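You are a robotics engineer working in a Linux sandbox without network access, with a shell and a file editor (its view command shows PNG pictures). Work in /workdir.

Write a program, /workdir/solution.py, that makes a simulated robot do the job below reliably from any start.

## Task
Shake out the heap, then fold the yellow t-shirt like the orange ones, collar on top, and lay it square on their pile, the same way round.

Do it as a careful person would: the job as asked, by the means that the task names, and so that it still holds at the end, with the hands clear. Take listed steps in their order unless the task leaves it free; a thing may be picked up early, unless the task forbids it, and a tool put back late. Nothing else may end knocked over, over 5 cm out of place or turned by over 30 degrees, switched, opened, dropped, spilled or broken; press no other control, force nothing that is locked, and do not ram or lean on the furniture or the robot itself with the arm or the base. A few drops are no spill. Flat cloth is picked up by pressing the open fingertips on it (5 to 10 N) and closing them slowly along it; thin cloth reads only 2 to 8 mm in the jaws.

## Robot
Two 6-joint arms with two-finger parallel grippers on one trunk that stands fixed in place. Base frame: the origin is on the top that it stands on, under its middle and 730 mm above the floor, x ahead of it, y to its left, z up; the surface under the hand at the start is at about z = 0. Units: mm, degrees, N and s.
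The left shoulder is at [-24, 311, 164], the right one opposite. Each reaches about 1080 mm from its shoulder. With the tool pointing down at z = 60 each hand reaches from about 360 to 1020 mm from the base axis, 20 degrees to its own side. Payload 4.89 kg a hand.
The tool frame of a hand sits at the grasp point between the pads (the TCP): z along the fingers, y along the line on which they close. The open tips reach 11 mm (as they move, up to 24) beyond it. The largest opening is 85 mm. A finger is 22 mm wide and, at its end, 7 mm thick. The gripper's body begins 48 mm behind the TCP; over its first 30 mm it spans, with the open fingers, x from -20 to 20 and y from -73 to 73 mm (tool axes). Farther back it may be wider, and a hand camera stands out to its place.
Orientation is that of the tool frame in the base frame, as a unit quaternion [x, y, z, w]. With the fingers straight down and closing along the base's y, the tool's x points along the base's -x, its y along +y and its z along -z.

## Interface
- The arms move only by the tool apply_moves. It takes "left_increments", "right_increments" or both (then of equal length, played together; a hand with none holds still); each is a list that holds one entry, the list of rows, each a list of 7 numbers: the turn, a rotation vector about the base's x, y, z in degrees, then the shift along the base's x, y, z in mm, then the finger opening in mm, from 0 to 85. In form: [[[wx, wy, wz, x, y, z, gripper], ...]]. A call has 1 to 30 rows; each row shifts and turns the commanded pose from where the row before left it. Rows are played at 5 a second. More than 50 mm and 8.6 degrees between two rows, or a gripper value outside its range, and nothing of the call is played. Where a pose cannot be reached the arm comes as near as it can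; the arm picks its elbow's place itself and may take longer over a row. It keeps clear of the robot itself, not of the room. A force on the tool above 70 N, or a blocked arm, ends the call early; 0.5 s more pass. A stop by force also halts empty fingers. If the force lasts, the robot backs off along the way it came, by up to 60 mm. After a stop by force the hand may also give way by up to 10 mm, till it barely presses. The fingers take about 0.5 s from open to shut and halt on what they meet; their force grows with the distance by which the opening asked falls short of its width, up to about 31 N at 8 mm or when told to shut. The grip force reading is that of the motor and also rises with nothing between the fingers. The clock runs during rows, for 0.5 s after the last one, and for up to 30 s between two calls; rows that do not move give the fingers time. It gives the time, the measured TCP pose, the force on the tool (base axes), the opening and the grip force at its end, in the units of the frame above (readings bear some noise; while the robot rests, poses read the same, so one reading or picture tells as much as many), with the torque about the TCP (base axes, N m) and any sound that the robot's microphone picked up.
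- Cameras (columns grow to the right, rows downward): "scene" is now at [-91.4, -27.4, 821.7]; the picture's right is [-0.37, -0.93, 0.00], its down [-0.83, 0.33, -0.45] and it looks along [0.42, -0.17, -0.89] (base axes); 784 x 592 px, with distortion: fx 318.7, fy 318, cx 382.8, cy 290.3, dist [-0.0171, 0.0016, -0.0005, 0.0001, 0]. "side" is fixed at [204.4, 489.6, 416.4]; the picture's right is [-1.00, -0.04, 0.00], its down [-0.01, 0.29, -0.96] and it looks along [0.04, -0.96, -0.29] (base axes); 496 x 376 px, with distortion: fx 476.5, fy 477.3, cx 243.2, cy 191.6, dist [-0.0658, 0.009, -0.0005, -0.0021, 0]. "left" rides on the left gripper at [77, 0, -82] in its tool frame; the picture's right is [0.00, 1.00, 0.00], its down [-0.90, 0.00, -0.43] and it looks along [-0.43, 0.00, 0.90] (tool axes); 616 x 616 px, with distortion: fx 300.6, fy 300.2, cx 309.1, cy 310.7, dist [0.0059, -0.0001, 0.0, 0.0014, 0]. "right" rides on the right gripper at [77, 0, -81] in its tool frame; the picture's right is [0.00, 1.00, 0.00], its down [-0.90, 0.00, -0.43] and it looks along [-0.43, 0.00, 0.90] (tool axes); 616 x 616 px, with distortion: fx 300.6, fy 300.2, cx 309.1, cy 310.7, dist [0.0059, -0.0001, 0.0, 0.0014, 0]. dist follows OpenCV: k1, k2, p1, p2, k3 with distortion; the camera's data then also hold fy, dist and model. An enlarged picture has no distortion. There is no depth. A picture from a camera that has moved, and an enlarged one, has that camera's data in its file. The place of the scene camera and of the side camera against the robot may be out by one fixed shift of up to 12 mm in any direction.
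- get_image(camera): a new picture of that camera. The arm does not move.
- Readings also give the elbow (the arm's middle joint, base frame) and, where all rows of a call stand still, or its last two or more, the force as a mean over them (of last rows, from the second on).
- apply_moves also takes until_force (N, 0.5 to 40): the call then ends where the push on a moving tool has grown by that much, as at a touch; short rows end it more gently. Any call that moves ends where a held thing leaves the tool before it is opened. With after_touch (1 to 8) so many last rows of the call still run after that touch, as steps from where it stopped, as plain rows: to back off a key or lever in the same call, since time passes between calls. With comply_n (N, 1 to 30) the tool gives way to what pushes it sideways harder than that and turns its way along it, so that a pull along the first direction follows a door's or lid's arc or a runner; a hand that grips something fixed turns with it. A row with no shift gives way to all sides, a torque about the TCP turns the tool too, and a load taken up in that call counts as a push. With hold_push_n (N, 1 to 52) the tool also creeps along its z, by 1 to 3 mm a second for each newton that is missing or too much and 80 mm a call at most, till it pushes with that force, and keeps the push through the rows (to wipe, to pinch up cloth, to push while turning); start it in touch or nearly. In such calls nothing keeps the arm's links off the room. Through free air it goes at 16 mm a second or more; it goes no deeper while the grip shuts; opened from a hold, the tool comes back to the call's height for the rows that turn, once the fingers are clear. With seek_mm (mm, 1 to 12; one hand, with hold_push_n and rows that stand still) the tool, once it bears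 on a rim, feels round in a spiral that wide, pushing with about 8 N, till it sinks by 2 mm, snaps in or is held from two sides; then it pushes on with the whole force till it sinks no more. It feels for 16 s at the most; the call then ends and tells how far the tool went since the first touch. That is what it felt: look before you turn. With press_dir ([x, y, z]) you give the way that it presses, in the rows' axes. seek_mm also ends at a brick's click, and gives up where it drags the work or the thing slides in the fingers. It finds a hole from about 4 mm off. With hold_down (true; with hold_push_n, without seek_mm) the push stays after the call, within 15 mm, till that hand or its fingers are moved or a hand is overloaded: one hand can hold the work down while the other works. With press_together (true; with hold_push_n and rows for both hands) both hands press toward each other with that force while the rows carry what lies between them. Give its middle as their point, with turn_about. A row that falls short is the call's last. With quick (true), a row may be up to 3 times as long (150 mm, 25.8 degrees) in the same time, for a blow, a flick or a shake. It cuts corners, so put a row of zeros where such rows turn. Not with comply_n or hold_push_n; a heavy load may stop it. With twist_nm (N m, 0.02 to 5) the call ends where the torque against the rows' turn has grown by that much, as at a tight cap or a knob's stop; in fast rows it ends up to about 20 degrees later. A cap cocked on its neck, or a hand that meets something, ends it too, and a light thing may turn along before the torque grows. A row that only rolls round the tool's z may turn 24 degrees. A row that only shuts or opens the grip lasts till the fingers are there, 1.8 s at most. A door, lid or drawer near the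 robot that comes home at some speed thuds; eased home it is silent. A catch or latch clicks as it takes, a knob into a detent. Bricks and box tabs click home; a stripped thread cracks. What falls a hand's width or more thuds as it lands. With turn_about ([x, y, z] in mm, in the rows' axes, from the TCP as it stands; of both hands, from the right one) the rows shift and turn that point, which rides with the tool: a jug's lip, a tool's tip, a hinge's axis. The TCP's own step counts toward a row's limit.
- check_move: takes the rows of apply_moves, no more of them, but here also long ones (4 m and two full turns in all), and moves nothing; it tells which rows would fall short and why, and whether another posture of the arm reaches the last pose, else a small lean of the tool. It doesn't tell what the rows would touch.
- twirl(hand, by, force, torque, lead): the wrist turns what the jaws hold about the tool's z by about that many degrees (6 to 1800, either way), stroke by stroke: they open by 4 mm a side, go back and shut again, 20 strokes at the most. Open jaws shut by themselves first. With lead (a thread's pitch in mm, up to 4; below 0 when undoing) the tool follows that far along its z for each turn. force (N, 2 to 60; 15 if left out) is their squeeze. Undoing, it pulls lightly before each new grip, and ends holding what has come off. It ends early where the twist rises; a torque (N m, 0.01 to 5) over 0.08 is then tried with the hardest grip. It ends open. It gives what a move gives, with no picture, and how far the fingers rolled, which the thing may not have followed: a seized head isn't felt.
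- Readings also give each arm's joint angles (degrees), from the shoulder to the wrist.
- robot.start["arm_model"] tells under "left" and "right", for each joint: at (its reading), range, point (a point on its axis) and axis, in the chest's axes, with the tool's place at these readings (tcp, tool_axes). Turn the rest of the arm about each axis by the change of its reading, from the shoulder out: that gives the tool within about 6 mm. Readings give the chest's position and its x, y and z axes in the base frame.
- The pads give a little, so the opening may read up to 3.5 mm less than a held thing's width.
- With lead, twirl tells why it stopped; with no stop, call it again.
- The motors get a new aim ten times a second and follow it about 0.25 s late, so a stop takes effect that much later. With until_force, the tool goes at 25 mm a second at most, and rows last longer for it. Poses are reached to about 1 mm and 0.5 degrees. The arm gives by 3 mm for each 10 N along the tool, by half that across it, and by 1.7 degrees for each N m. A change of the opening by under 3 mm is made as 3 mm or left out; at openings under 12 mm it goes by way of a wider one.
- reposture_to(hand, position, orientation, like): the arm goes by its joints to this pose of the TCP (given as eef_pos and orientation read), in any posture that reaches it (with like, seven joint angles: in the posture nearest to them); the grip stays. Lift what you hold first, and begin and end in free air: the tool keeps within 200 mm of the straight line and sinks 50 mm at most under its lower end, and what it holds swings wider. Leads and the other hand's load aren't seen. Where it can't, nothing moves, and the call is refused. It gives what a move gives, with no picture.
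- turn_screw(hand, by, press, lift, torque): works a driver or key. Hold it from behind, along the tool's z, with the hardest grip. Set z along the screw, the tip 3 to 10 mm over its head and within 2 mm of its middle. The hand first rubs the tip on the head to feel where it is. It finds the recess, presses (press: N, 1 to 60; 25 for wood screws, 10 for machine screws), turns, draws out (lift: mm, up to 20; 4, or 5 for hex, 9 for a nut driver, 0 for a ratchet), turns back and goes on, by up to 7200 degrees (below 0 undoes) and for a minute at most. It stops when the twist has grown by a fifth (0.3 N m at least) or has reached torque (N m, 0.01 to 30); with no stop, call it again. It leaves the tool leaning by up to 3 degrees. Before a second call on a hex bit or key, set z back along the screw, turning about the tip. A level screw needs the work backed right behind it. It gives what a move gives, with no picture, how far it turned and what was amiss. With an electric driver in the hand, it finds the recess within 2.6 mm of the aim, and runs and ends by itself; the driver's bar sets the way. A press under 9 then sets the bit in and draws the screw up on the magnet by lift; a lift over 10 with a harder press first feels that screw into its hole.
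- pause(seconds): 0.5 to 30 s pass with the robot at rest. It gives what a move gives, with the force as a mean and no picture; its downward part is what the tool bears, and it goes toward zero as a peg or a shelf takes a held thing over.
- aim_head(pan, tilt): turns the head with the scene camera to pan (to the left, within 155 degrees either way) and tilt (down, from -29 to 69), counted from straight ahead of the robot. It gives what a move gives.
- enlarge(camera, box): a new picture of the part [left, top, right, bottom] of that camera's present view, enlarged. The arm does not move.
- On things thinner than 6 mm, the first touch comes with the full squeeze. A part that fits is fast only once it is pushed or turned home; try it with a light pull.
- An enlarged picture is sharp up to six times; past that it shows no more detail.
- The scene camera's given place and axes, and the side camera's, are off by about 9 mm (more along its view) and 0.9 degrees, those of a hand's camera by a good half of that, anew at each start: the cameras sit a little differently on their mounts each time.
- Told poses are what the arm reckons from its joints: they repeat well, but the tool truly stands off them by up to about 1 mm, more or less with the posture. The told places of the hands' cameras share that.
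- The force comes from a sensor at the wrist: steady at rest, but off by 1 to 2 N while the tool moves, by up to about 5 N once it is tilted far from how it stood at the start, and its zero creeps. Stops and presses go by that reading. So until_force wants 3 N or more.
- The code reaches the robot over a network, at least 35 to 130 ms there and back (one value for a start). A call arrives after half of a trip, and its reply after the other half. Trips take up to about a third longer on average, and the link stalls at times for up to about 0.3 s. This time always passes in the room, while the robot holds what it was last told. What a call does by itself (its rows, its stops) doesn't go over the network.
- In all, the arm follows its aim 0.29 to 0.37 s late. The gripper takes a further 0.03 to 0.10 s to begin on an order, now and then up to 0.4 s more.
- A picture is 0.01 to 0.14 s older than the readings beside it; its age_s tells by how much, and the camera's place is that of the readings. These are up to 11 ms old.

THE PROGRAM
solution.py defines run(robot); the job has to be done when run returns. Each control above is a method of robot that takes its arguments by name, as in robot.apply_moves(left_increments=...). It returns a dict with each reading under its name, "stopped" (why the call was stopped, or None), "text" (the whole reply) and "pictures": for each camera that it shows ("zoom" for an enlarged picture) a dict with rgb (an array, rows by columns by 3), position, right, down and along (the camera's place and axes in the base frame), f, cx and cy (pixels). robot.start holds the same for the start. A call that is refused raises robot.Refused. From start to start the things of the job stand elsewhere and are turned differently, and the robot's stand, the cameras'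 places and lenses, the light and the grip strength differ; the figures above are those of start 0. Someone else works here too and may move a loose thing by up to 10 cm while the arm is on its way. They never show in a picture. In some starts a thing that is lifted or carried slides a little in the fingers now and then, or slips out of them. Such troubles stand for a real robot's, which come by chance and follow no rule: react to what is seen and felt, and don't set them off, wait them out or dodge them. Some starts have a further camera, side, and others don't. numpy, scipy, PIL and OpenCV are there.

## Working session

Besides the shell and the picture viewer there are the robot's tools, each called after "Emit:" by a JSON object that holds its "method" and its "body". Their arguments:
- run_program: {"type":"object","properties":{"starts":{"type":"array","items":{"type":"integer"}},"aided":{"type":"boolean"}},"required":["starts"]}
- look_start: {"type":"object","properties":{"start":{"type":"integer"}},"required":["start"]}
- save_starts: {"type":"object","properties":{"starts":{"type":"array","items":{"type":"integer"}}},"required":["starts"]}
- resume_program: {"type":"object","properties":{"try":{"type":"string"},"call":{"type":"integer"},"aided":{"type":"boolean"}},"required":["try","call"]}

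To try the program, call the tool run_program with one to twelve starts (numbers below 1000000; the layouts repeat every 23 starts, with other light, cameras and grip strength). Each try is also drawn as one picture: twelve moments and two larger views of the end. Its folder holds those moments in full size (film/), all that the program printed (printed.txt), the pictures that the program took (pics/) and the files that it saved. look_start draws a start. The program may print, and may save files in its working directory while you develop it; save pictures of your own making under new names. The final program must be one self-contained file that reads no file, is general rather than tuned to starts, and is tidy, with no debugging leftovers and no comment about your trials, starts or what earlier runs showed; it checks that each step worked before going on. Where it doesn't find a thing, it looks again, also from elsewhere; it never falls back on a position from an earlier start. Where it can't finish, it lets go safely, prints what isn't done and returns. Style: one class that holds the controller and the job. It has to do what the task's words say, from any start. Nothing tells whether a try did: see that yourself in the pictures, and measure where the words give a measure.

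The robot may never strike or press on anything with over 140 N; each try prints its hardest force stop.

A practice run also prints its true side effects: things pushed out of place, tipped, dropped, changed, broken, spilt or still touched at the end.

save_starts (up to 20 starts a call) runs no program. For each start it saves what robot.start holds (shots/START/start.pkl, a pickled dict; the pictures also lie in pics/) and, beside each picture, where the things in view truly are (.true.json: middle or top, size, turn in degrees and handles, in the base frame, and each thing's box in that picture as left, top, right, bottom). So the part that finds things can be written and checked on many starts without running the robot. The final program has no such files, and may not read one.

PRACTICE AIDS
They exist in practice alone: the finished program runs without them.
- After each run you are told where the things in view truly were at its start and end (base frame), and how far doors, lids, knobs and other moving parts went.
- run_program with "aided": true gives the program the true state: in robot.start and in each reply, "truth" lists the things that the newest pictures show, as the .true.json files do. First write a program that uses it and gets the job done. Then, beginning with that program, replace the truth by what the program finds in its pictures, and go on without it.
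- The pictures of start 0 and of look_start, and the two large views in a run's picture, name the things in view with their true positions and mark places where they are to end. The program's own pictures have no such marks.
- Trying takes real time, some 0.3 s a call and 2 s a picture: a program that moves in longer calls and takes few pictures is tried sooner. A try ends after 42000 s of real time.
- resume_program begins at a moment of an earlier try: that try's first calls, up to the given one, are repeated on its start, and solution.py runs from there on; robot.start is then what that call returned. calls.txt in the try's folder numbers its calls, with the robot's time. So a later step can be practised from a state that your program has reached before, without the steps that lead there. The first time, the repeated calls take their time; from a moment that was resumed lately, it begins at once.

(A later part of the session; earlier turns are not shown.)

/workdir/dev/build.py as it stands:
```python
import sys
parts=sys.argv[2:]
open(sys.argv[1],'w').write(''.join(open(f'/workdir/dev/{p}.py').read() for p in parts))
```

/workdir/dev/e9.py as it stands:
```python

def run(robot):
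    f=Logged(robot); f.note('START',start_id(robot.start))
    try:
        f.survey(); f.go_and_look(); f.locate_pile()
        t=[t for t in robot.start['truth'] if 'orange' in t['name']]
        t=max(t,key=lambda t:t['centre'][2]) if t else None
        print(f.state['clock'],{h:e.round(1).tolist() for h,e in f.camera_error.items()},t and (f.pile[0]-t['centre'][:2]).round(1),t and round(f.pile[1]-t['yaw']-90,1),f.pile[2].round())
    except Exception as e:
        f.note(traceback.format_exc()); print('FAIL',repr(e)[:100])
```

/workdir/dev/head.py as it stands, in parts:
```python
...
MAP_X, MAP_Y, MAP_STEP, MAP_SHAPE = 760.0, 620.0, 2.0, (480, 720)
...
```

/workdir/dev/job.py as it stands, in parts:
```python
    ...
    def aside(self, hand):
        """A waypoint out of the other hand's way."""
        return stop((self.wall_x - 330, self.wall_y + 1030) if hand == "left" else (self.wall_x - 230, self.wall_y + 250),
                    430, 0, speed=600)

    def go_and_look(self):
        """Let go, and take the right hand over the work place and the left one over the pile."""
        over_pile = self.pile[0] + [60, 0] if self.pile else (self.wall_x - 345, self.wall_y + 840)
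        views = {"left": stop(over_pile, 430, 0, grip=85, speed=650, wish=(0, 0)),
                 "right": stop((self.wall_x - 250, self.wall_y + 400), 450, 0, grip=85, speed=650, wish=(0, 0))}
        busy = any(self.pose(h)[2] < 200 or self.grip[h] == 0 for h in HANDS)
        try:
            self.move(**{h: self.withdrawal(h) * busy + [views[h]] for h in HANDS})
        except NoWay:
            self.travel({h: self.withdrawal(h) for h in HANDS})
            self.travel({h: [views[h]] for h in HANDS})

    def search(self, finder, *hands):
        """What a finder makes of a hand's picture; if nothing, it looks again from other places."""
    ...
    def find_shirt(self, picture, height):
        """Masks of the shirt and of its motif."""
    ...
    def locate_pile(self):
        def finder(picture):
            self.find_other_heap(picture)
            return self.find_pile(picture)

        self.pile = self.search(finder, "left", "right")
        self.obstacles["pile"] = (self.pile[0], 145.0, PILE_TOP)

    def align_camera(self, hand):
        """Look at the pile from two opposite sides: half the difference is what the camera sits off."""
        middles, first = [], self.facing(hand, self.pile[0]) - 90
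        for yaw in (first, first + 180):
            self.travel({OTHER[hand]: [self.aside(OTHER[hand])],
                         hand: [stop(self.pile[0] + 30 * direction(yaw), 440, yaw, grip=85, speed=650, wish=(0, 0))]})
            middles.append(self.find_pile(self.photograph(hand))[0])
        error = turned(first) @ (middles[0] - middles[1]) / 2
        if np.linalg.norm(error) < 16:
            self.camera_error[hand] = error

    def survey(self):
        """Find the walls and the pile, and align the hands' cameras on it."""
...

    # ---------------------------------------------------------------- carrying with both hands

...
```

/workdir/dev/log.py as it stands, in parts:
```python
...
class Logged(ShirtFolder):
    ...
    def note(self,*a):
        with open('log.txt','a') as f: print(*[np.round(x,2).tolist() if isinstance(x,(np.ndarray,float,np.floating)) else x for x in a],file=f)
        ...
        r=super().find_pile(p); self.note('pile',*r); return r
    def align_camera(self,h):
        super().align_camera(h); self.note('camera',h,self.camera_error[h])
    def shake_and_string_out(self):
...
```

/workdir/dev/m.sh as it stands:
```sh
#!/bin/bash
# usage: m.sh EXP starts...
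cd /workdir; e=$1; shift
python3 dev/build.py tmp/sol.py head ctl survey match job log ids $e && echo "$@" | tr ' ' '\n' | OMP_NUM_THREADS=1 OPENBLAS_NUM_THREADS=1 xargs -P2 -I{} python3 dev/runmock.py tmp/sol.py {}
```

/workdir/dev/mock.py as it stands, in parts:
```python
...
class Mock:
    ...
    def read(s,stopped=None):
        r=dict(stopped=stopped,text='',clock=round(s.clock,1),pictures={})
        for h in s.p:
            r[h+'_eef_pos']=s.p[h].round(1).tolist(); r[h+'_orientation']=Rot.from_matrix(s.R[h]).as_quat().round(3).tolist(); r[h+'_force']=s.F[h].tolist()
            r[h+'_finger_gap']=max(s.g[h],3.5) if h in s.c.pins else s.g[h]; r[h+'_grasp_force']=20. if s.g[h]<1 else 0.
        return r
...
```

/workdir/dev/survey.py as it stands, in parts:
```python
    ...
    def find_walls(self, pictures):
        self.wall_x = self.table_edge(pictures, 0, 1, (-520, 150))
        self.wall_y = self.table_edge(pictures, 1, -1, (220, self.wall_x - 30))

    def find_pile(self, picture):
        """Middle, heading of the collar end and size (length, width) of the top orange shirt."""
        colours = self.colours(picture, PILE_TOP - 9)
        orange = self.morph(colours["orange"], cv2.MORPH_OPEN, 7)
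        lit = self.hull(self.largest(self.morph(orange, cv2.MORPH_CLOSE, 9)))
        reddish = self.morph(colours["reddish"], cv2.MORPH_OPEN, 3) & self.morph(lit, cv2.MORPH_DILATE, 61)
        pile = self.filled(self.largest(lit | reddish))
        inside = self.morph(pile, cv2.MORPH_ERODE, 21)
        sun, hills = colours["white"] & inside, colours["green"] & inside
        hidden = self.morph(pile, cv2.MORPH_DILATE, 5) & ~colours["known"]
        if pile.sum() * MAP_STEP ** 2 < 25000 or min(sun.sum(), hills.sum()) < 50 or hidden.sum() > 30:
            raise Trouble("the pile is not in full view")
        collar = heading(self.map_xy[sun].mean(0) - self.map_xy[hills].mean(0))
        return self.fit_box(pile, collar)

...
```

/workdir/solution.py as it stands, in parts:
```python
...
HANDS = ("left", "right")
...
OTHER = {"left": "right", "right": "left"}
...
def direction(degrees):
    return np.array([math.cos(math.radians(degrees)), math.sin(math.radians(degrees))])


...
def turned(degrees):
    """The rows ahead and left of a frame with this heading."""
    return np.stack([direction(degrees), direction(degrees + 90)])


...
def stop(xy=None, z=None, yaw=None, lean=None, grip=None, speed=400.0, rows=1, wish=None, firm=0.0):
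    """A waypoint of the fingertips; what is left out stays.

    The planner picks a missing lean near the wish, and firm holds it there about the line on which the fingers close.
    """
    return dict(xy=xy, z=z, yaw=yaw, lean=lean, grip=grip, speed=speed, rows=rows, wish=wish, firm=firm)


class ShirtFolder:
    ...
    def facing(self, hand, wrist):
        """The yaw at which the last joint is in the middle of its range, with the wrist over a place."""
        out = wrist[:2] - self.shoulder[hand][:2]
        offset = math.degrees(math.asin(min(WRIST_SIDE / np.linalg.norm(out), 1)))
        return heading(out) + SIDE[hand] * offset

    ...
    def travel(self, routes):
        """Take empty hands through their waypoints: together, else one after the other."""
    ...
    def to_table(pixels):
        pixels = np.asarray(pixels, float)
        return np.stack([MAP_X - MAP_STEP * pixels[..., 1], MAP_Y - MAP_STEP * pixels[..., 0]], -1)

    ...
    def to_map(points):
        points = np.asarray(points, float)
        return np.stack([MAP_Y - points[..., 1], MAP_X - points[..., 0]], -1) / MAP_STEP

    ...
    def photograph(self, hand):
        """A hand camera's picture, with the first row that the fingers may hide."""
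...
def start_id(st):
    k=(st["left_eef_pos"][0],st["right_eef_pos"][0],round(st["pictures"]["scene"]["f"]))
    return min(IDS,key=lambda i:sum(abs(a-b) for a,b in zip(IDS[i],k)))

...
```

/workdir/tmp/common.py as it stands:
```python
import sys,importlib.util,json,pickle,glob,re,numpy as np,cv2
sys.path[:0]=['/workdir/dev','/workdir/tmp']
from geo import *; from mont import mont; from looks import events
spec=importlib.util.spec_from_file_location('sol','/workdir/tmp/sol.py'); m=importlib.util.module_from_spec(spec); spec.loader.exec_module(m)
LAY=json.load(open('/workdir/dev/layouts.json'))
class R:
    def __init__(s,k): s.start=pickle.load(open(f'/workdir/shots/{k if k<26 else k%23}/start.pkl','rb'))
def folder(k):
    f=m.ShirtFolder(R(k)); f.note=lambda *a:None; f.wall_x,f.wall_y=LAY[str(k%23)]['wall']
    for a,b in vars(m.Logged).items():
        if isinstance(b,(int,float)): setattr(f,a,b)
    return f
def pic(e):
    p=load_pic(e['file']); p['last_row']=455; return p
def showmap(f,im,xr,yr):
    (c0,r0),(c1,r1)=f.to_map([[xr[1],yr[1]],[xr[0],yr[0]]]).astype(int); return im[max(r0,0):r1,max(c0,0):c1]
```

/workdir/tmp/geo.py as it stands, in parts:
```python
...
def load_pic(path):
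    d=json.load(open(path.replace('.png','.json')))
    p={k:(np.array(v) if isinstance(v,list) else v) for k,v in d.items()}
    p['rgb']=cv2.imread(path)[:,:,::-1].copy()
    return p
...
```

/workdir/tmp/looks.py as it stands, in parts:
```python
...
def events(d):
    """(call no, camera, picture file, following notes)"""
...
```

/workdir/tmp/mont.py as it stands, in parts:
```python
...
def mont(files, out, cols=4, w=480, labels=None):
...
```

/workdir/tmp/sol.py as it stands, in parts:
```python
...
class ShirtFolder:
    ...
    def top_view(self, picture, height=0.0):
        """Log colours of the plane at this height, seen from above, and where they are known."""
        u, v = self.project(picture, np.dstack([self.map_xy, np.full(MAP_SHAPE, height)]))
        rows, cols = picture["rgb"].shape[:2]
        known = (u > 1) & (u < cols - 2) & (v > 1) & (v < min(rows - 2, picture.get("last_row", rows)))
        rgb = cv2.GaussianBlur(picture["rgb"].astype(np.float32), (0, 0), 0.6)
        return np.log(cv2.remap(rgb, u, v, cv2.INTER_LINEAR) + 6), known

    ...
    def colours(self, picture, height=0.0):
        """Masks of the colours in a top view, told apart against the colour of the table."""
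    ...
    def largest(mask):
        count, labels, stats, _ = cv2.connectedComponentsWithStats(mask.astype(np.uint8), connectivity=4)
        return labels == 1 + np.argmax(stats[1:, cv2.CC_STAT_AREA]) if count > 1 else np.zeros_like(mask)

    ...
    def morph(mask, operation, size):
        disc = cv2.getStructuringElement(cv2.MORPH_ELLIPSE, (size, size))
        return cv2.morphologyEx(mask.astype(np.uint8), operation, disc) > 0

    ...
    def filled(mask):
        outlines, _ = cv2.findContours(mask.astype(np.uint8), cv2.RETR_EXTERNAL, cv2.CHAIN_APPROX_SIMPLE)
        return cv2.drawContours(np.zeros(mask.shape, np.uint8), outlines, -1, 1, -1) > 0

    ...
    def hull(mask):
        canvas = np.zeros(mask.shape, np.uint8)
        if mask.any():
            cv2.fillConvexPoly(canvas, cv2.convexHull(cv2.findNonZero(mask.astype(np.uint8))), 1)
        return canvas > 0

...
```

View /workdir/tmp/m1.png

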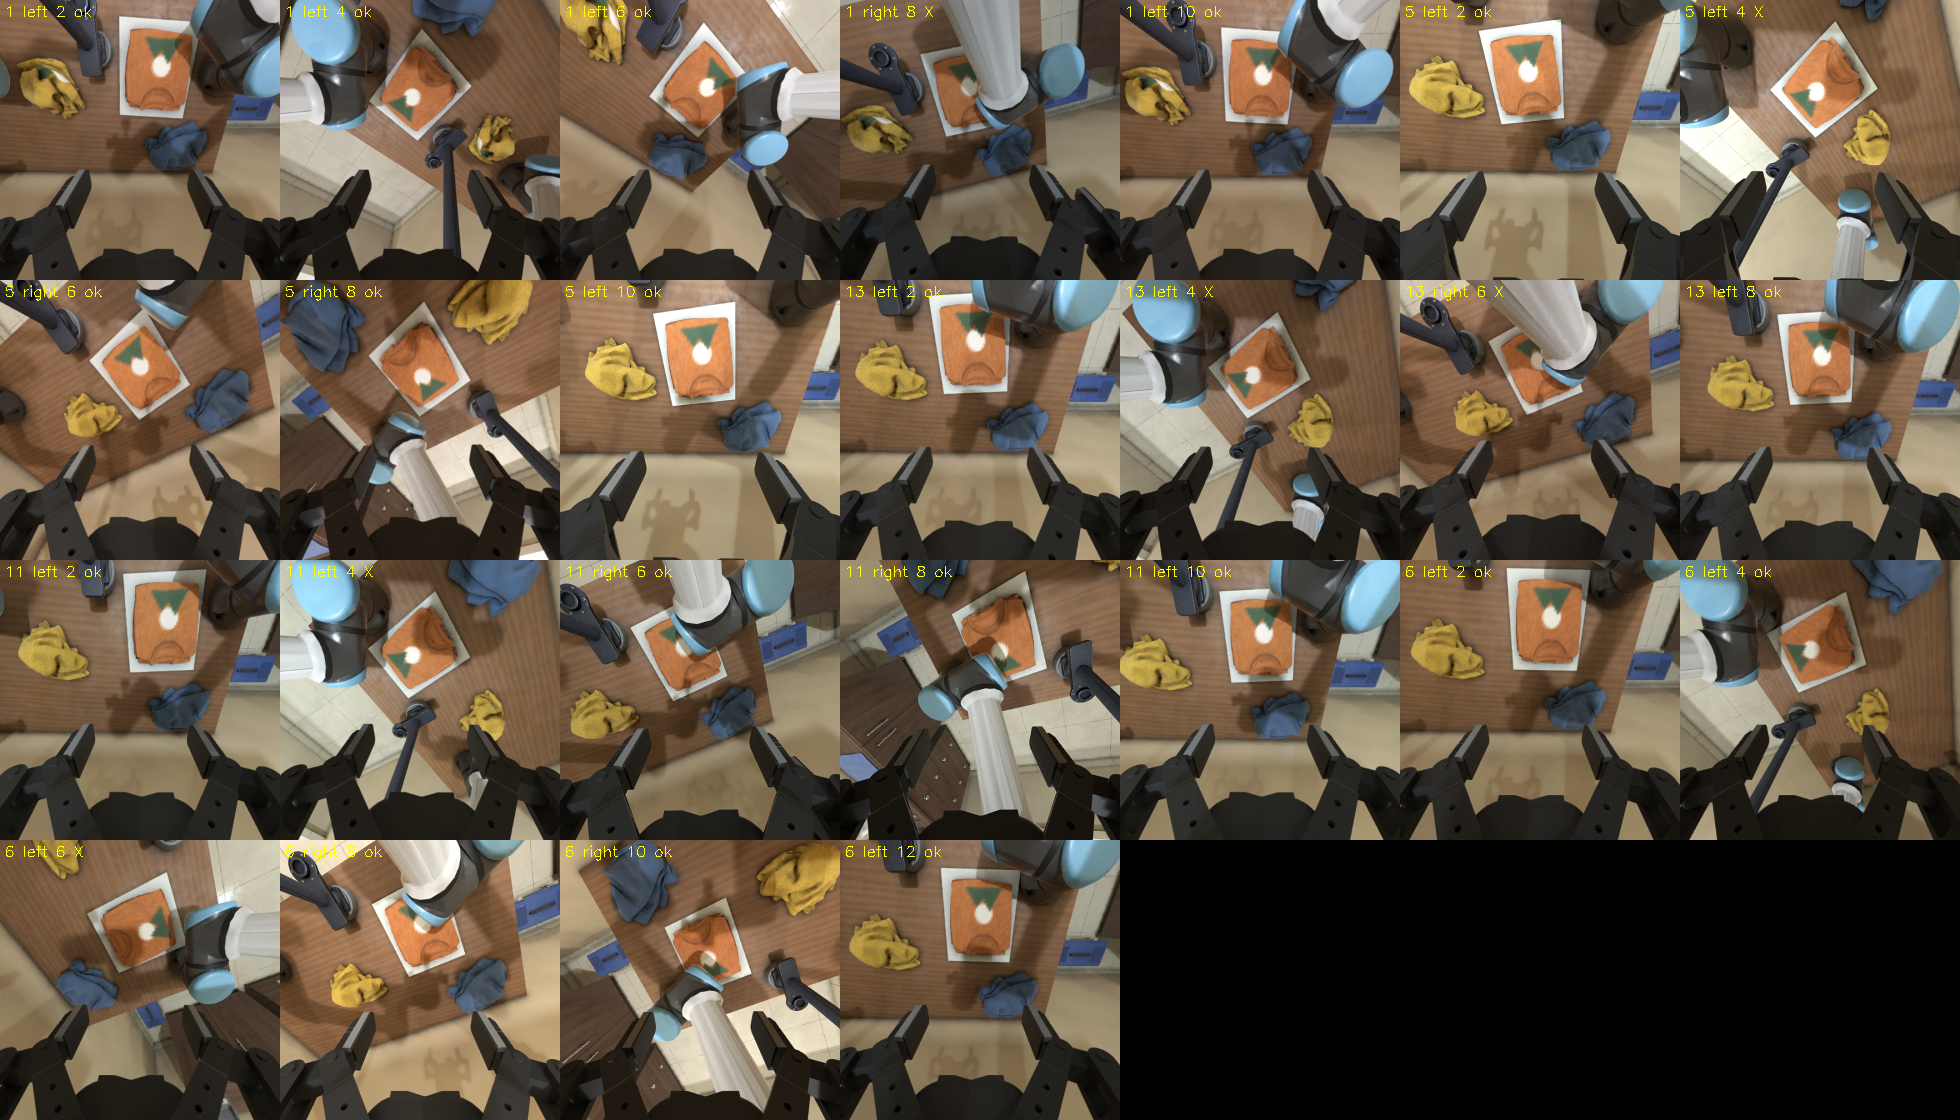

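```bash
cd /workdir/tmp; python3 - <<'E'
from common import *
ims=[];lab=[]
for s,n in ((5,4),(13,4),(11,4),(6,4),(6,6),(6,2),(1,4),(0,4)):
    e=[e for e in events(f'/workdir/runs/015_start{s}') if e['n']==n][0]; f=folder(s); p=load_pic(e['file']); p['last_row']=400
    c=f.colours(p,38.); logs,known=f.top_view(p,38.)
    red,blue=logs[...,0]-logs[...,1],logs[...,1]-logs[...,2]; hue=blue-1.5*red
    wood=c['known']&(hue<0.1)&(red>0.1)&(red<0.42)&(f.map_xy[...,0]>100)
    px,py=LAY[str(s)]['pile'][:2]; o=(np.linalg.norm(f.map_xy-[px+50,py+60],axis=-1)<20); t=(np.linalg.norm(f.map_xy-[px+230,py-120],axis=-1)<40)&known
    print(s,n,*[(k,[round(float(np.median(a[w])),2) for a in (red,blue,hue,logs[...,1])]) for k,w in (('wood',wood),('orange',o),('table',t))])
    im=(np.exp(logs)-6).clip(0,255).astype(np.uint8)[...,::-1].copy(); im[~known]=0
    v=im.copy(); v[c['reddish']]=(0,0,120); v[c['orange']]=(0,0,255); v[c['green']]=(0,255,0); v[c['white']]=(255,255,255); v[wood&~c['reddish']&~c['orange']]=(90,90,90)
    for a in (im,v): ims.append(showmap(f,a,(-100,660),(-300,500))); lab.append(f'{s} {n}')
mont(ims,'/workdir/tmp/m1.png',6,320,lab)
E
```

```text
5 4 ('wood', [0.26, 0.31, -0.08, 4.65]) ('orange', [0.42, 0.45, -0.18, 4.99]) ('table', [0.29, 0.36, -0.07, 4.53])
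13 4 ('wood', [0.27, 0.31, -0.1, 4.48]) ('orange', [0.45, 0.47, -0.21, 4.66]) ('table', [0.3, 0.37, -0.09, 4.32])
11 4 ('wood', [0.25, 0.31, -0.07, 4.62]) ('orange', [0.51, 0.61, -0.15, 4.36]) ('table', [0.28, 0.37, -0.05, 4.35])
6 4 ('wood', [0.28, 0.34, -0.08, 4.42]) ('orange', [0.47, 0.52, -0.18, 4.6]) ('table', [0.32, 0.41, -0.06, 4.26])
6 6 ('wood', [0.28, 0.32, -0.08, 4.48]) ('orange', [0.53, 0.63, -0.17, 4.32]) ('table', [0.28, 0.33, -0.09, 4.55])
6 2 ('wood', [0.28, 0.33, -0.08, 4.48]) ('orange', [0.45, 0.49, -0.18, 4.73]) ('table', [0.31, 0.39, -0.08, 4.3])
1 4 ('wood', [0.3, 0.3, -0.14, 4.44]) ('orange', [0.51, 0.5, -0.26, 4.47]) ('table', [0.33, 0.37, -0.13, 4.18])
0 4 ('wood', [0.29, 0.26, -0.18, 4.49]) ('orange', [0.46, 0.42, -0.28, 4.81]) ('table', [0.34, 0.34, -0.17, 4.16])
```

View /workdir/tmp/m1.png

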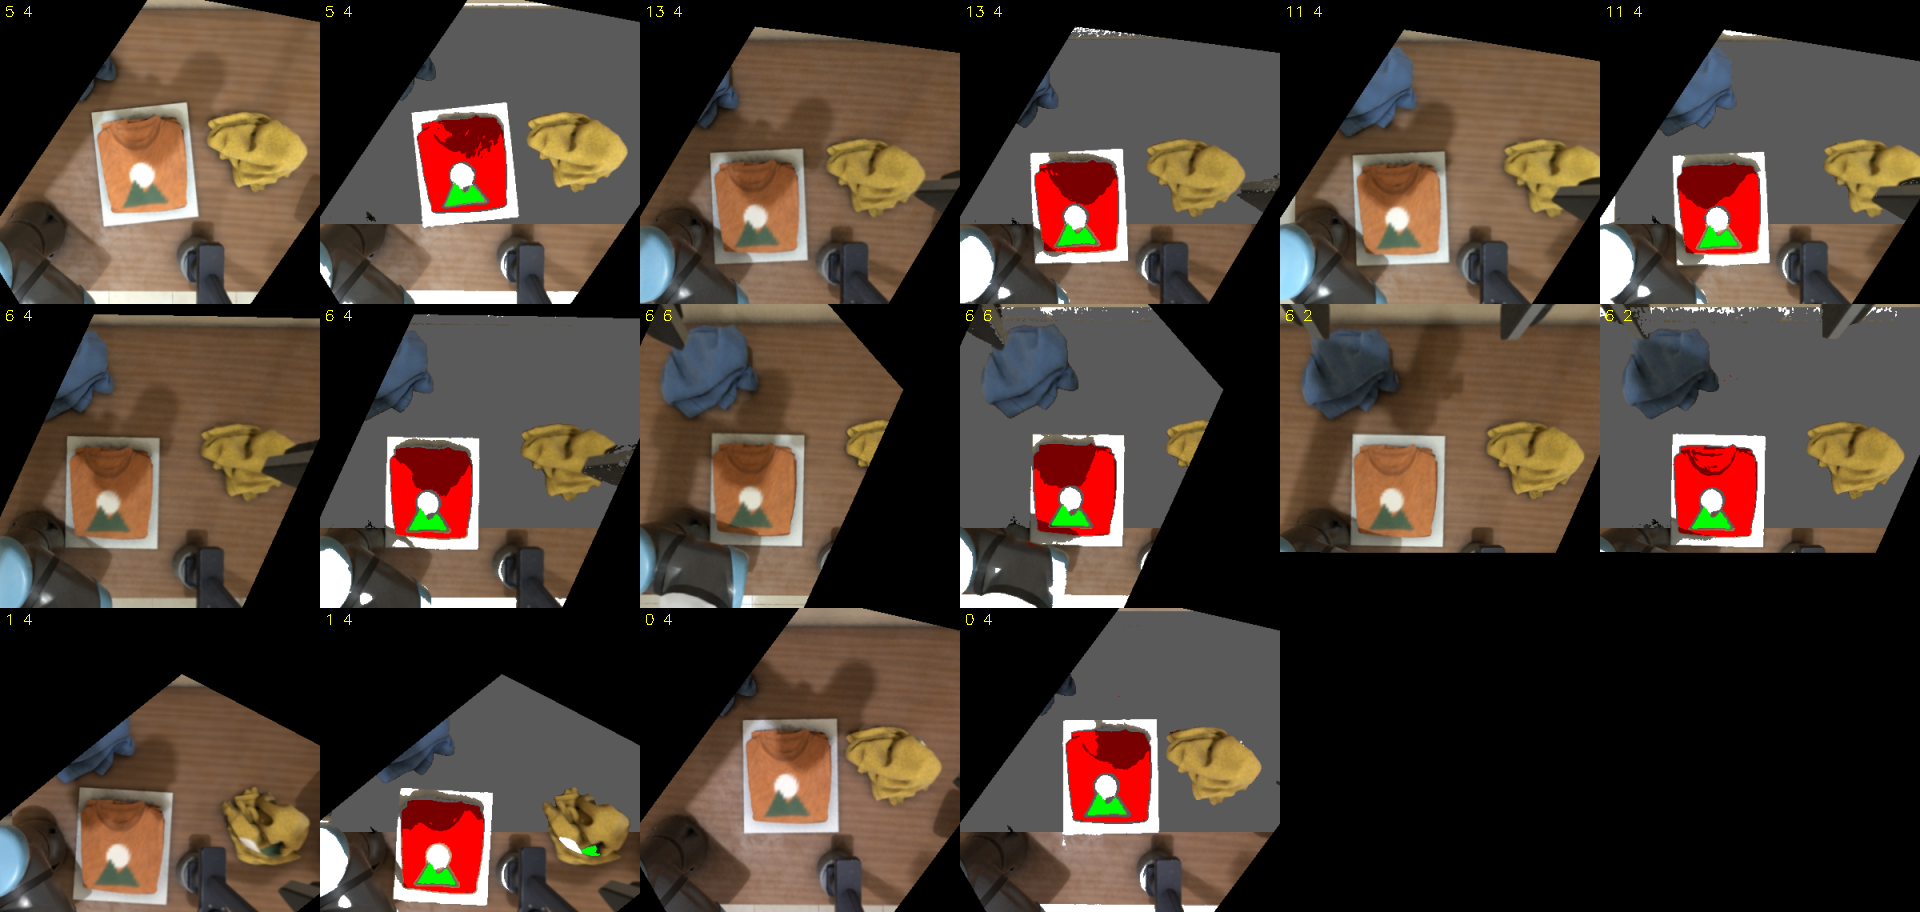

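```bash
cd /workdir; python3 - <<'E'
s=open('dev/survey.py').read()
old=s[s.index('        orange = self.morph(colours["orange"], cv2.MORPH_OPEN, 7)'):s.index('        inside = self.morph(pile')]
new='''        lit = self.largest(self.morph(colours["orange"], cv2.MORPH_OPEN, 7))
        near = cv2.distanceTransform((~lit).astype(np.uint8), cv2.DIST_L2, 5) * MAP_STEP < 220
        pile = self.filled(self.largest(lit | self.morph(colours["reddish"], cv2.MORPH_OPEN, 5) & near))
'''
open('dev/survey_new.py','w').write(s.replace(old,new))
E
python3 dev/build.py tmp/sol_new.py head ctl survey_new match job log ids e8
cd tmp; cat > pile3.py <<'E'
from common import *
spec=importlib.util.spec_from_file_location('sol2','/workdir/tmp/sol_new.py'); m2=importlib.util.module_from_spec(spec); spec.loader.exec_module(m2)
rows=[]
for d in sorted(glob.glob('/workdir/runs/01[05]_start*')+glob.glob('/workdir/runs/008_start*')):
    s=int(d.split('start')[-1]); f=folder(s)
    for e in events(d):
        if not e['file'] or e['cam']!='left' or not ('015' in d or any(n.startswith('pile') for n in e['notes'])): continue
        p=load_pic(e['file']); p['last_row']=400; o=[]
        for M in (m,m2):
            try: r=M.ShirtFolder.find_pile(f,p); o.append([*r[0].round(),round(r[1],1),*r[2].round()])
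            except (m.Trouble,m2.Trouble) as t: o.append(None)
        same=o[0] and o[1] and np.abs(np.subtract(*o)).max()<2.1
        print(d[-11:],e['n'],*(['same',np.array(o[1]).tolist()] if same else [x and np.array(x).tolist() for x in o]))
E
python3 pile3.py
```

```text
/008_start0 3 same [244.0, 119.0, 0.1, 224.0, 198.0]
008_start12 3 [234.0, 147.0, -0.1, 228.0, 202.0] [234.0, 148.0, -1.6, 225.0, 201.0]
008_start13 3 [150.0, 210.0, 5.0, 221.0, 195.0] None
008_start19 3 same [145.0, 211.0, 1.6, 221.0, 202.0]
/008_start2 3 same [267.0, 110.0, -0.1, 222.0, 196.0]
008_start22 3 same [212.0, 181.0, 8.2, 225.0, 200.0]
/008_start3 3 [231.0, 190.0, -1.4, 227.0, 204.0] None
/008_start5 3 [233.0, 142.0, 4.7, 228.0, 203.0] None
/008_start6 3 [193.0, 212.0, -0.3, 222.0, 200.0] [192.0, 211.0, -2.3, 220.0, 197.0]
/008_start7 3 [202.0, 168.0, 1.2, 226.0, 203.0] [202.0, 168.0, 0.4, 223.0, 200.0]
/008_start8 3 same [223.0, 203.0, -6.6, 228.0, 206.0]
/008_start9 3 same [223.0, 203.0, 12.0, 219.0, 199.0]
/010_start0 3 same [244.0, 120.0, 0.1, 224.0, 200.0]
/010_start0 54 [244.0, 119.0, 1.2, 227.0, 201.0] [244.0, 119.0, -0.0, 224.0, 198.0]
010_start10 3 [237.0, 124.0, -1.4, 231.0, 205.0] [237.0, 123.0, -2.8, 229.0, 202.0]
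010_start10 67 same [236.0, 123.0, -2.6, 230.0, 202.0]
010_start13 3 [149.0, 210.0, 5.0, 223.0, 195.0] None
010_start13 54 [151.0, 211.0, 5.1, 220.0, 196.0] None
010_start14 3 [255.0, 131.0, -4.1, 226.0, 202.0] [255.0, 130.0, -4.3, 226.0, 199.0]
010_start14 60 same [255.0, 131.0, -4.3, 226.0, 201.0]
010_start17 3 [229.0, 180.0, -8.7, 223.0, 199.0] None
010_start19 3 same [145.0, 211.0, 1.9, 222.0, 202.0]
/010_start2 3 same [268.0, 110.0, 0.3, 224.0, 196.0]
/010_start2 54 same [268.0, 110.0, 0.2, 224.0, 196.0]
010_start20 3 [223.0, 208.0, 2.7, 224.0, 200.0] [222.0, 208.0, 1.0, 220.0, 199.0]
010_start20 59 [222.0, 208.0, 1.7, 223.0, 200.0] None
/010_start3 3 [231.0, 190.0, -1.5, 227.0, 204.0] None
/010_start5 3 [233.0, 142.0, 4.8, 228.0, 203.0] None
/010_start5 65 [233.0, 142.0, 4.5, 228.0, 203.0] None
/010_start6 3 [192.0, 212.0, -1.3, 222.0, 200.0] [192.0, 211.0, -2.2, 220.0, 197.0]
/010_start9 3 [222.0, 203.0, 11.9, 220.0, 200.0] None
/015_start0 2 [245.0, 119.0, -0.0, 226.0, 202.0] [244.0, 119.0, -0.2, 224.0, 198.0]
/015_start0 4 [240.0, 127.0, 0.1, 224.0, 202.0] None
/015_start0 6 [249.0, 122.0, -0.1, 226.0, 204.0] None
/015_start0 12 [244.0, 119.0, -0.0, 224.0, 202.0] None
/015_start1 2 same [71.0, 194.0, -4.5, 221.0, 202.0]
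/015_start1 4 [64.0, 196.0, -4.2, 222.0, 197.0] None
/015_start1 6 [72.0, 197.0, -5.8, 222.0, 200.0] None
/015_start1 10 [72.0, 193.0, -3.9, 223.0, 198.0] None
015_start11 2 [146.0, 204.0, 2.6, 220.0, 200.0] [145.0, 204.0, 1.1, 217.0, 198.0]
015_start11 4 None None
015_start11 10 same [143.0, 205.0, 0.3, 218.0, 194.0]
015_start13 2 [151.0, 211.0, 4.9, 219.0, 196.0] None
015_start13 4 None None
015_start13 8 same [147.0, 209.0, 1.7, 221.0, 197.0]
/015_start5 2 [233.0, 141.0, 5.9, 229.0, 204.0] None
/015_start5 4 [248.0, 141.0, 4.7, 227.0, 204.0] None
/015_start5 10 [233.0, 142.0, 5.0, 229.0, 205.0] None
/015_start6 2 [192.0, 212.0, -1.3, 222.0, 200.0] [192.0, 211.0, -2.3, 220.0, 197.0]
/015_start6 4 [165.0, 197.0, -18.3, 184.0, 130.0] None
/015_start6 6 None [197.0, 214.0, -3.0, 220.0, 199.0]
/015_start6 12 same [191.0, 212.0, -2.8, 220.0, 195.0]
```

```bash
cd /workdir; python3 - <<'E'
s=open('dev/survey_new.py').read()
old=s[s.index('        lit = self.largest('):s.index('        inside = self.morph(pile')]
new='''        lit = self.largest(self.morph(colours["orange"], cv2.MORPH_OPEN, 7))
        near = cv2.distanceTransform((~lit).astype(np.uint8), cv2.DIST_L2, 5) * MAP_STEP < 220
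        pile = self.largest(lit | self.morph(colours["reddish"], cv2.MORPH_OPEN, 3) & near)
        pile |= self.morph(self.hull(pile), cv2.MORPH_ERODE, 5)
'''
open('dev/survey_new.py','w').write(s.replace(old,new))
E
python3 dev/build.py tmp/sol_new.py head ctl survey_new match job log ids e8; cd tmp; python3 pile3.py
```

```text
/008_start0 3 same [245.0, 119.0, 0.1, 226.0, 198.0]
008_start12 3 same [234.0, 147.0, -0.8, 226.0, 201.0]
008_start13 3 [150.0, 210.0, 5.0, 221.0, 195.0] [150.0, 212.0, 0.2, 216.0, 200.0]
008_start19 3 same [145.0, 211.0, 1.6, 221.0, 202.0]
/008_start2 3 same [268.0, 110.0, -0.1, 224.0, 196.0]
008_start22 3 same [212.0, 181.0, 8.0, 225.0, 200.0]
/008_start3 3 same [231.0, 190.0, -1.6, 227.0, 204.0]
/008_start5 3 same [233.0, 141.0, 4.9, 227.0, 202.0]
/008_start6 3 [193.0, 212.0, -0.3, 222.0, 200.0] [192.0, 211.0, -2.3, 220.0, 197.0]
/008_start7 3 [202.0, 168.0, 1.2, 226.0, 203.0] [202.0, 168.0, 0.4, 224.0, 200.0]
/008_start8 3 same [223.0, 203.0, -6.2, 229.0, 206.0]
/008_start9 3 same [223.0, 203.0, 12.4, 220.0, 199.0]
/010_start0 3 same [245.0, 120.0, 0.1, 226.0, 200.0]
/010_start0 54 [244.0, 119.0, 1.2, 227.0, 201.0] [245.0, 119.0, -0.0, 226.0, 198.0]
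010_start10 3 [237.0, 124.0, -1.4, 231.0, 205.0] [238.0, 123.0, -2.5, 230.0, 202.0]
010_start10 67 same [236.0, 123.0, -2.6, 230.0, 203.0]
010_start13 3 [149.0, 210.0, 5.0, 223.0, 195.0] [150.0, 211.0, -0.1, 216.0, 198.0]
010_start13 54 [151.0, 211.0, 5.1, 220.0, 196.0] [150.0, 213.0, -0.3, 216.0, 202.0]
010_start14 3 [255.0, 131.0, -4.1, 226.0, 202.0] [255.0, 130.0, -4.3, 226.0, 199.0]
010_start14 60 same [256.0, 131.0, -4.3, 226.0, 201.0]
010_start17 3 same [230.0, 180.0, -8.9, 223.0, 198.0]
010_start19 3 same [145.0, 211.0, 1.9, 222.0, 202.0]
/010_start2 3 same [268.0, 110.0, 0.3, 224.0, 196.0]
/010_start2 54 same [268.0, 110.0, 0.2, 224.0, 196.0]
010_start20 3 [223.0, 208.0, 2.7, 224.0, 200.0] [222.0, 208.0, 1.3, 220.0, 199.0]
010_start20 59 same [221.0, 208.0, 1.4, 221.0, 199.0]
/010_start3 3 same [231.0, 190.0, -1.6, 227.0, 204.0]
/010_start5 3 same [233.0, 141.0, 5.0, 228.0, 202.0]
/010_start5 65 same [234.0, 141.0, 5.0, 229.0, 202.0]
/010_start6 3 [192.0, 212.0, -1.3, 222.0, 200.0] [192.0, 211.0, -2.3, 220.0, 197.0]
/010_start9 3 same [223.0, 203.0, 12.2, 220.0, 199.0]
/015_start0 2 [245.0, 119.0, -0.0, 226.0, 202.0] [245.0, 119.0, -0.2, 226.0, 198.0]
/015_start0 4 same [240.0, 128.0, -0.2, 224.0, 200.0]
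/015_start0 6 same [249.0, 122.0, -0.3, 226.0, 204.0]
/015_start0 12 same [245.0, 119.0, 0.0, 226.0, 202.0]
/015_start1 2 same [71.0, 194.0, -4.5, 221.0, 202.0]
/015_start1 4 same [65.0, 196.0, -4.8, 222.0, 197.0]
/015_start1 6 same [71.0, 197.0, -5.1, 223.0, 201.0]
/015_start1 10 same [71.0, 194.0, -4.2, 222.0, 199.0]
015_start11 2 [146.0, 204.0, 2.6, 220.0, 200.0] [145.0, 204.0, 1.6, 217.0, 199.0]
015_start11 4 None [138.0, 201.0, 1.4, 219.0, 194.0]
015_start11 10 same [144.0, 205.0, 0.3, 220.0, 194.0]
015_start13 2 [151.0, 211.0, 4.9, 219.0, 196.0] [150.0, 214.0, -1.7, 216.0, 203.0]
015_start13 4 None [144.0, 206.0, 1.9, 220.0, 195.0]
015_start13 8 same [147.0, 209.0, 1.2, 221.0, 197.0]
/015_start5 2 same [233.0, 141.0, 5.1, 228.0, 202.0]
/015_start5 4 same [249.0, 140.0, 4.9, 227.0, 203.0]
/015_start5 10 same [233.0, 141.0, 4.7, 228.0, 204.0]
/015_start6 2 [192.0, 212.0, -1.3, 222.0, 200.0] [192.0, 211.0, -2.3, 220.0, 197.0]
/015_start6 4 [165.0, 197.0, -18.3, 184.0, 130.0] [189.0, 223.0, -1.9, 219.0, 195.0]
/015_start6 6 None [197.0, 214.0, -2.5, 221.0, 199.0]
/015_start6 12 same [191.0, 212.0, -2.3, 221.0, 195.0]
```

```bash
cd /workdir; mv dev/survey_new.py dev/survey.py; python3 - <<'E'
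s=open('dev/job.py').read()
a=s.index("    def align_camera("); b=s.index("    # ---------------------------------------------------------------- carrying")
s=s[:a]+'''    def align_camera(self, hand, place):
        """Look down on a thing with the hand turned two opposite ways: half the shift seen is what the camera sits off."""
        views, first = [], self.facing(hand, place) - 90
        for yaw, size in ((first, 150), (first + 180, 120)):
            self.travel({OTHER[hand]: [self.aside(OTHER[hand])],
                         hand: [stop(place + 65 * direction(yaw), 440, yaw, grip=85, speed=650, wish=(0, 0))]})
            logs = self.top_view(self.photograph(hand), 35.0)[0]
            views.append(cv2.getRectSubPix(logs[..., 0] - logs[..., 2], (size, size), tuple(self.to_map(place))))
        _, likeness, _, at = cv2.minMaxLoc(cv2.matchTemplate(*views, cv2.TM_CCOEFF_NORMED))
        self.note("likeness", likeness)  # DEV
        if likeness > 0.8:
            self.camera_error[hand] = turned(first) @ (self.to_table(at) - self.to_table([15, 15])) / 2

    def survey(self):
        """Find the walls and the pile, and align the hands' cameras."""
        self.find_walls([self.robot.start["pictures"][h] for h in HANDS])
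        self.go_and_look()
        self.locate_pile()
        heap = self.search(lambda picture: self.find_shirt(picture, 30.0), "right")[0]
        for hand, place in (("left", self.pile[0]), ("right", self.map_xy[heap].mean(0))):
            with contextlib.suppress(Trouble):
                self.align_camera(hand, place)

'''+s[b:]
s=s.replace("self.pile[0] + [60, 0] if self.pile","self.pile[0] + [30, -35] if self.pile")
open('dev/job.py','w').write(s)
s=open('dev/log.py').read()
s=s.replace("""    def align_camera(self,h):
        super().align_camera(h);""","""    def align_camera(self,h,p):
        super().align_camera(h,p);""")
open('dev/log.py','w').write(s)
open('dev/e9.py','w').write('''
def run(robot):
    f=Logged(robot); f.note('START',start_id(robot.start))
    try:
        f.survey(); f.go_and_look(); f.locate_pile()
        t=[t for t in f.state['truth'] if 'orange' in t['name']]
        t=max(t,key=lambda t:t['centre'][2]) if t else None
        print(f.state['clock'],{h:e.round(1).tolist() for h,e in f.camera_error.items()},t and (f.pile[0]-t['centre'][:2]).round(1),t and round(f.pile[1]-t['yaw']-90,1),f.pile[2].round())
    except Exception as e:
        f.note(traceback.format_exc()); print('FAIL',repr(e)[:100])
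''')
E
bash dev/m.sh e9 0 1 13 4 | cut -c1-200; grep -E "like|tight" tmp/mock{0,1,13,4}/log.txt; python3 dev/build.py solution.py head ctl survey match job log ids e9
```

```text
1 11.3 {'left': [0.0, 0.0], 'right': [0.0, 0.0]} [ 0.4 -0.1] 0.3 [229. 205.]
   real 1 clock 11
0 10.9 {'left': [0.0, 0.0], 'right': [0.0, 0.0]} [0.  0.2] 0.3 [228. 204.]
   real 1 clock 11
13 11.3 {'left': [0.0, 0.0], 'right': [0.0, 0.0]} [0. 0.] 0.1 [228. 205.]
   real 1 clock 11
4 11.5 {'left': [0.0, 0.0], 'right': [0.0, 0.0]} [0.9 0. ] -0.1 [230. 204.]
   real 1 clock 11
tmp/mock0/log.txt:likeness 0.99
tmp/mock0/log.txt:likeness 0.99
tmp/mock1/log.txt:likeness 0.99
tmp/mock1/log.txt:likeness 0.99
tmp/mock13/log.txt:likeness 0.99
tmp/mock13/log.txt:likeness 0.99
tmp/mock4/log.txt:likeness 0.49
tmp/mock4/log.txt:likeness 0.99
```

Emit:
{"method": "run_program", "body": {"starts": [0,1,4,5,13,11,6,2], "aided": true}}

```text
start 0: the program ran to its end; ended at 15 s after 13 calls; force stops 0; side effects: none; picture: runs/016_start0/film.png
truly, at the start (base frame, mm): yellow t-shirt middle [283.0, -137.0, 35.0], its own corners (two of the hem, then the upper outer ends) [[288.0, -56.0, 2.0], [306.0, -132.0, 1.0], [185.0, -153.0, 1.0], [356.0, -76.0, 3.0]], the middle of its top edge [230.0, -228.0, 2.0], 17% lying open; folded orange t-shirt middle [248.0, 127.0, 37.0], turned -88.0 degrees; folded orange t-shirt middle [246.0, 119.0, 16.0], turned -90.0 degrees; laundry board middle [247.0, 120.0, 3.0], turned -89.0 degrees
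truly, at the end (base frame, mm): yellow t-shirt middle [283.0, -137.0, 35.0], its own corners (two of the hem, then the upper outer ends) [[288.0, -56.0, 2.0], [306.0, -132.0, 1.0], [185.0, -153.0, 1.0], [356.0, -76.0, 3.0]], the middle of its top edge [230.0, -228.0, 2.0], 17% lying open; folded orange t-shirt middle [248.0, 127.0, 37.0], turned -88.0 degrees; folded orange t-shirt middle [246.0, 119.0, 16.0], turned -90.0 degrees
14.5 {'left': [1.3, -5.2], 'right': [4.7, 4.2]} [-5.1 -3.9] -2.1 [226. 202.]

start 1: the program ran to its end; ended at 14 s after 13 calls; force stops 0; side effects: none; picture: runs/016_start1/film.png
truly, at the start (base frame, mm): yellow t-shirt middle [113.0, -169.0, 35.0], its own corners (two of the hem, then the upper outer ends) [[109.0, -250.0, 2.0], [90.0, -174.0, 1.0], [211.0, -152.0, 1.0], [40.0, -230.0, 3.0]], the middle of its top edge [166.0, -78.0, 2.0], 17% lying open; blue shorts middle [352.0, 283.0, 33.0], its own corners (two of the hem, then the upper outer ends) [[404.0, 274.0, 1.0], [399.0, 391.0, 1.0], [291.0, 406.0, 3.0], [264.0, 256.0, 3.0]], the middle of its top edge [335.0, 361.0, 1.0], 18% lying open
truly, at the end (base frame, mm): yellow t-shirt middle [113.0, -169.0, 35.0], its own corners (two of the hem, then the upper outer ends) [[109.0, -250.0, 2.0], [90.0, -174.0, 1.0], [211.0, -152.0, 1.0], [40.0, -230.0, 3.0]], the middle of its top edge [166.0, -78.0, 2.0], 17% lying open; folded orange t-shirt middle [69.0, 198.0, 37.0], turned -92.0 degrees; folded orange t-shirt middle [66.0, 188.0, 16.0], turned -95.0 degrees
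13.7 {'left': [3.7, -1.7], 'right': [1.5, 2.8]} [-2.  -2.4] -3.3 [223. 200.]

start 4: the program ran to its end; ended at 14 s after 13 calls; force stops 0; side effects: none; picture: runs/016_start4/film.png
truly, at the start (base frame, mm): yellow t-shirt middle [113.0, -169.0, 35.0], its own corners (two of the hem, then the upper outer ends) [[109.0, -250.0, 2.0], [90.0, -174.0, 1.0], [211.0, -152.0, 1.0], [40.0, -230.0, 3.0]], the middle of its top edge [166.0, -78.0, 2.0], 17% lying open; blue shorts middle [352.0, 283.0, 33.0], its own corners (two of the hem, then the upper outer ends) [[404.0, 274.0, 1.0], [399.0, 391.0, 1.0], [291.0, 406.0, 3.0], [264.0, 256.0, 3.0]], the middle of its top edge [335.0, 361.0, 1.0], 18% lying open
truly, at the end (base frame, mm): yellow t-shirt middle [113.0, -169.0, 35.0], its own corners (two of the hem, then the upper outer ends) [[109.0, -250.0, 2.0], [90.0, -174.0, 1.0], [211.0, -152.0, 1.0], [40.0, -230.0, 3.0]], the middle of its top edge [166.0, -78.0, 2.0], 17% lying open; folded orange t-shirt middle [75.0, 197.0, 37.0], turned -91.0 degrees; folded orange t-shirt middle [73.0, 187.0, 16.0], turned -94.0 degrees
13.6 {'left': [5.6, -7.3], 'right': [-3.7, -3.4]} [-1.5 -2.6] -3.0 [223. 199.]

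start 5: the program ran to its end; ended at 14 s after 13 calls; force stops 0; side effects: none; picture: runs/016_start5/film.png
truly, at the start (base frame, mm): yellow t-shirt middle [283.0, -137.0, 35.0], its own corners (two of the hem, then the upper outer ends) [[288.0, -56.0, 2.0], [306.0, -132.0, 1.0], [185.0, -153.0, 1.0], [356.0, -76.0, 3.0]], the middle of its top edge [230.0, -228.0, 2.0], 17% lying open; folded orange t-shirt middle [241.0, 142.0, 37.0], turned -82.0 degrees; folded orange t-shirt middle [243.0, 139.0, 16.0], turned -85.0 degrees; laundry board middle [241.0, 135.0, 3.0], turned -84.0 degrees; blue shorts middle [502.0, 333.0, 33.0], its own corners (two of the hem, then the upper outer ends) [[554.0, 324.0, 1.0], [549.0, 441.0, 1.0], [441.0, 456.0, 3.0], [414.0, 306.0, 3.0]], the middle of its top edge [485.0, 411.0, 1.0], 18% lying open
truly, at the end (base frame, mm): yellow t-shirt middle [283.0, -137.0, 35.0], its own corners (two of the hem, then the upper outer ends) [[288.0, -56.0, 2.0], [306.0, -132.0, 1.0], [185.0, -153.0, 1.0], [356.0, -76.0, 3.0]], the middle of its top edge [230.0, -228.0, 2.0], 17% lying open; folded orange t-shirt middle [241.0, 142.0, 37.0], turned -82.0 degrees; folded orange t-shirt middle [243.0, 139.0, 16.0], turned -85.0 degrees
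14.1 {'left': [-6.4, 4.1], 'right': [0.1, 2.2]} [-1.3 -5.1] -3.2 [229. 206.]

start 13: the program ran to its end; ended at 13 s after 13 calls; force stops 0; side effects: none; picture: runs/016_start13/film.png
truly, at the start (base frame, mm): yellow t-shirt middle [233.0, -87.0, 35.0], its own corners (two of the hem, then the upper outer ends) [[238.0, -6.0, 2.0], [256.0, -82.0, 1.0], [135.0, -104.0, 1.0], [306.0, -26.0, 3.0]], the middle of its top edge [180.0, -178.0, 2.0], 17% lying open
truly, at the end (base frame, mm): yellow t-shirt middle [233.0, -87.0, 35.0], its own corners (two of the hem, then the upper outer ends) [[238.0, -6.0, 2.0], [256.0, -82.0, 1.0], [135.0, -104.0, 1.0], [306.0, -26.0, 3.0]], the middle of its top edge [180.0, -178.0, 2.0], 17% lying open; folded orange t-shirt middle [147.0, 211.0, 37.0], turned -86.0 degrees; folded orange t-shirt middle [148.0, 206.0, 16.0], turned -88.0 degrees
13.2 {'left': [4.5, 0.2], 'right': [-6.4, 0.4]} [-5.4 -3.5] -2.1 [222. 198.]

start 11: the program ran to its end; ended at 14 s after 13 calls; force stops 0; side effects: none; picture: runs/016_start11/film.png
truly, at the start (base frame, mm): yellow t-shirt middle [233.0, -187.0, 35.0], its own corners (two of the hem, then the upper outer ends) [[238.0, -106.0, 2.0], [256.0, -182.0, 1.0], [135.0, -204.0, 1.0], [306.0, -126.0, 3.0]], the middle of its top edge [180.0, -278.0, 2.0], 17% lying open; blue shorts middle [452.0, 283.0, 33.0], its own corners (two of the hem, then the upper outer ends) [[504.0, 274.0, 1.0], [499.0, 391.0, 1.0], [391.0, 406.0, 3.0], [364.0, 256.0, 3.0]], the middle of its top edge [435.0, 361.0, 1.0], 18% lying open
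truly, at the end (base frame, mm): yellow t-shirt middle [233.0, -187.0, 35.0], its own corners (two of the hem, then the upper outer ends) [[238.0, -106.0, 2.0], [256.0, -182.0, 1.0], [135.0, -204.0, 1.0], [306.0, -126.0, 3.0]], the middle of its top edge [180.0, -278.0, 2.0], 17% lying open; folded orange t-shirt middle [140.0, 208.0, 37.0], turned -86.0 degrees; folded orange t-shirt middle [141.0, 202.0, 16.0], turned -89.0 degrees
14.2 {'left': [5.3, 1.1], 'right': [-2.6, -5.4]} [-3.2 -5.5] -2.8 [221. 196.]

start 6: the program ran to its end; ended at 13 s after 13 calls; force stops 0; side effects: none; picture: runs/016_start6/film.png
truly, at the start (base frame, mm): yellow t-shirt middle [283.0, -137.0, 35.0], its own corners (two of the hem, then the upper outer ends) [[288.0, -56.0, 2.0], [306.0, -132.0, 1.0], [185.0, -153.0, 1.0], [356.0, -76.0, 3.0]], the middle of its top edge [230.0, -228.0, 2.0], 17% lying open
truly, at the end (base frame, mm): yellow t-shirt middle [283.0, -137.0, 35.0], its own corners (two of the hem, then the upper outer ends) [[288.0, -56.0, 2.0], [306.0, -132.0, 1.0], [185.0, -153.0, 1.0], [356.0, -76.0, 3.0]], the middle of its top edge [230.0, -228.0, 2.0], 17% lying open; folded orange t-shirt middle [193.0, 220.0, 37.0], turned -90.0 degrees; folded orange t-shirt middle [190.0, 212.0, 16.0], turned -92.0 degrees
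12.7 {'left': [-0.7, -5.8], 'right': [5.1, 2.8]} [-2.2 -3.1] -1.8 [222. 198.]

start 2: the program ran to its end; ended at 14 s after 13 calls; force stops 0; side effects: none; picture: runs/016_start2/film.png
truly, at the start (base frame, mm): yellow t-shirt middle [263.0, -119.0, 35.0], its own corners (two of the hem, then the upper outer ends) [[259.0, -200.0, 2.0], [240.0, -124.0, 1.0], [361.0, -102.0, 1.0], [190.0, -180.0, 3.0]], the middle of its top edge [316.0, -28.0, 1.0], 17% lying open; folded orange t-shirt middle [274.0, 109.0, 37.0], turned -88.0 degrees; folded orange t-shirt middle [272.0, 102.0, 16.0], turned -90.0 degrees; laundry board middle [273.0, 103.0, 3.0], turned -89.0 degrees; blue shorts middle [502.0, 333.0, 33.0], its own corners (two of the hem, then the upper outer ends) [[554.0, 324.0, 1.0], [549.0, 441.0, 1.0], [441.0, 456.0, 3.0], [414.0, 306.0, 3.0]], the middle of its top edge [485.0, 411.0, 1.0], 18% lying open
truly, at the end (base frame, mm): yellow t-shirt middle [263.0, -119.0, 35.0], its own corners (two of the hem, then the upper outer ends) [[259.0, -200.0, 2.0], [240.0, -124.0, 1.0], [361.0, -102.0, 1.0], [190.0, -180.0, 3.0]], the middle of its top edge [316.0, -28.0, 1.0], 17% lying open; folded orange t-shirt middle [274.0, 109.0, 37.0], turned -88.0 degrees; folded orange t-shirt middle [272.0, 102.0, 16.0], turned -90.0 degrees
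13.4 {'left': [-2.0, 1.1], 'right': [-3.0, -2.8]} [-3. -3.] -2.0 [222. 200.]
```

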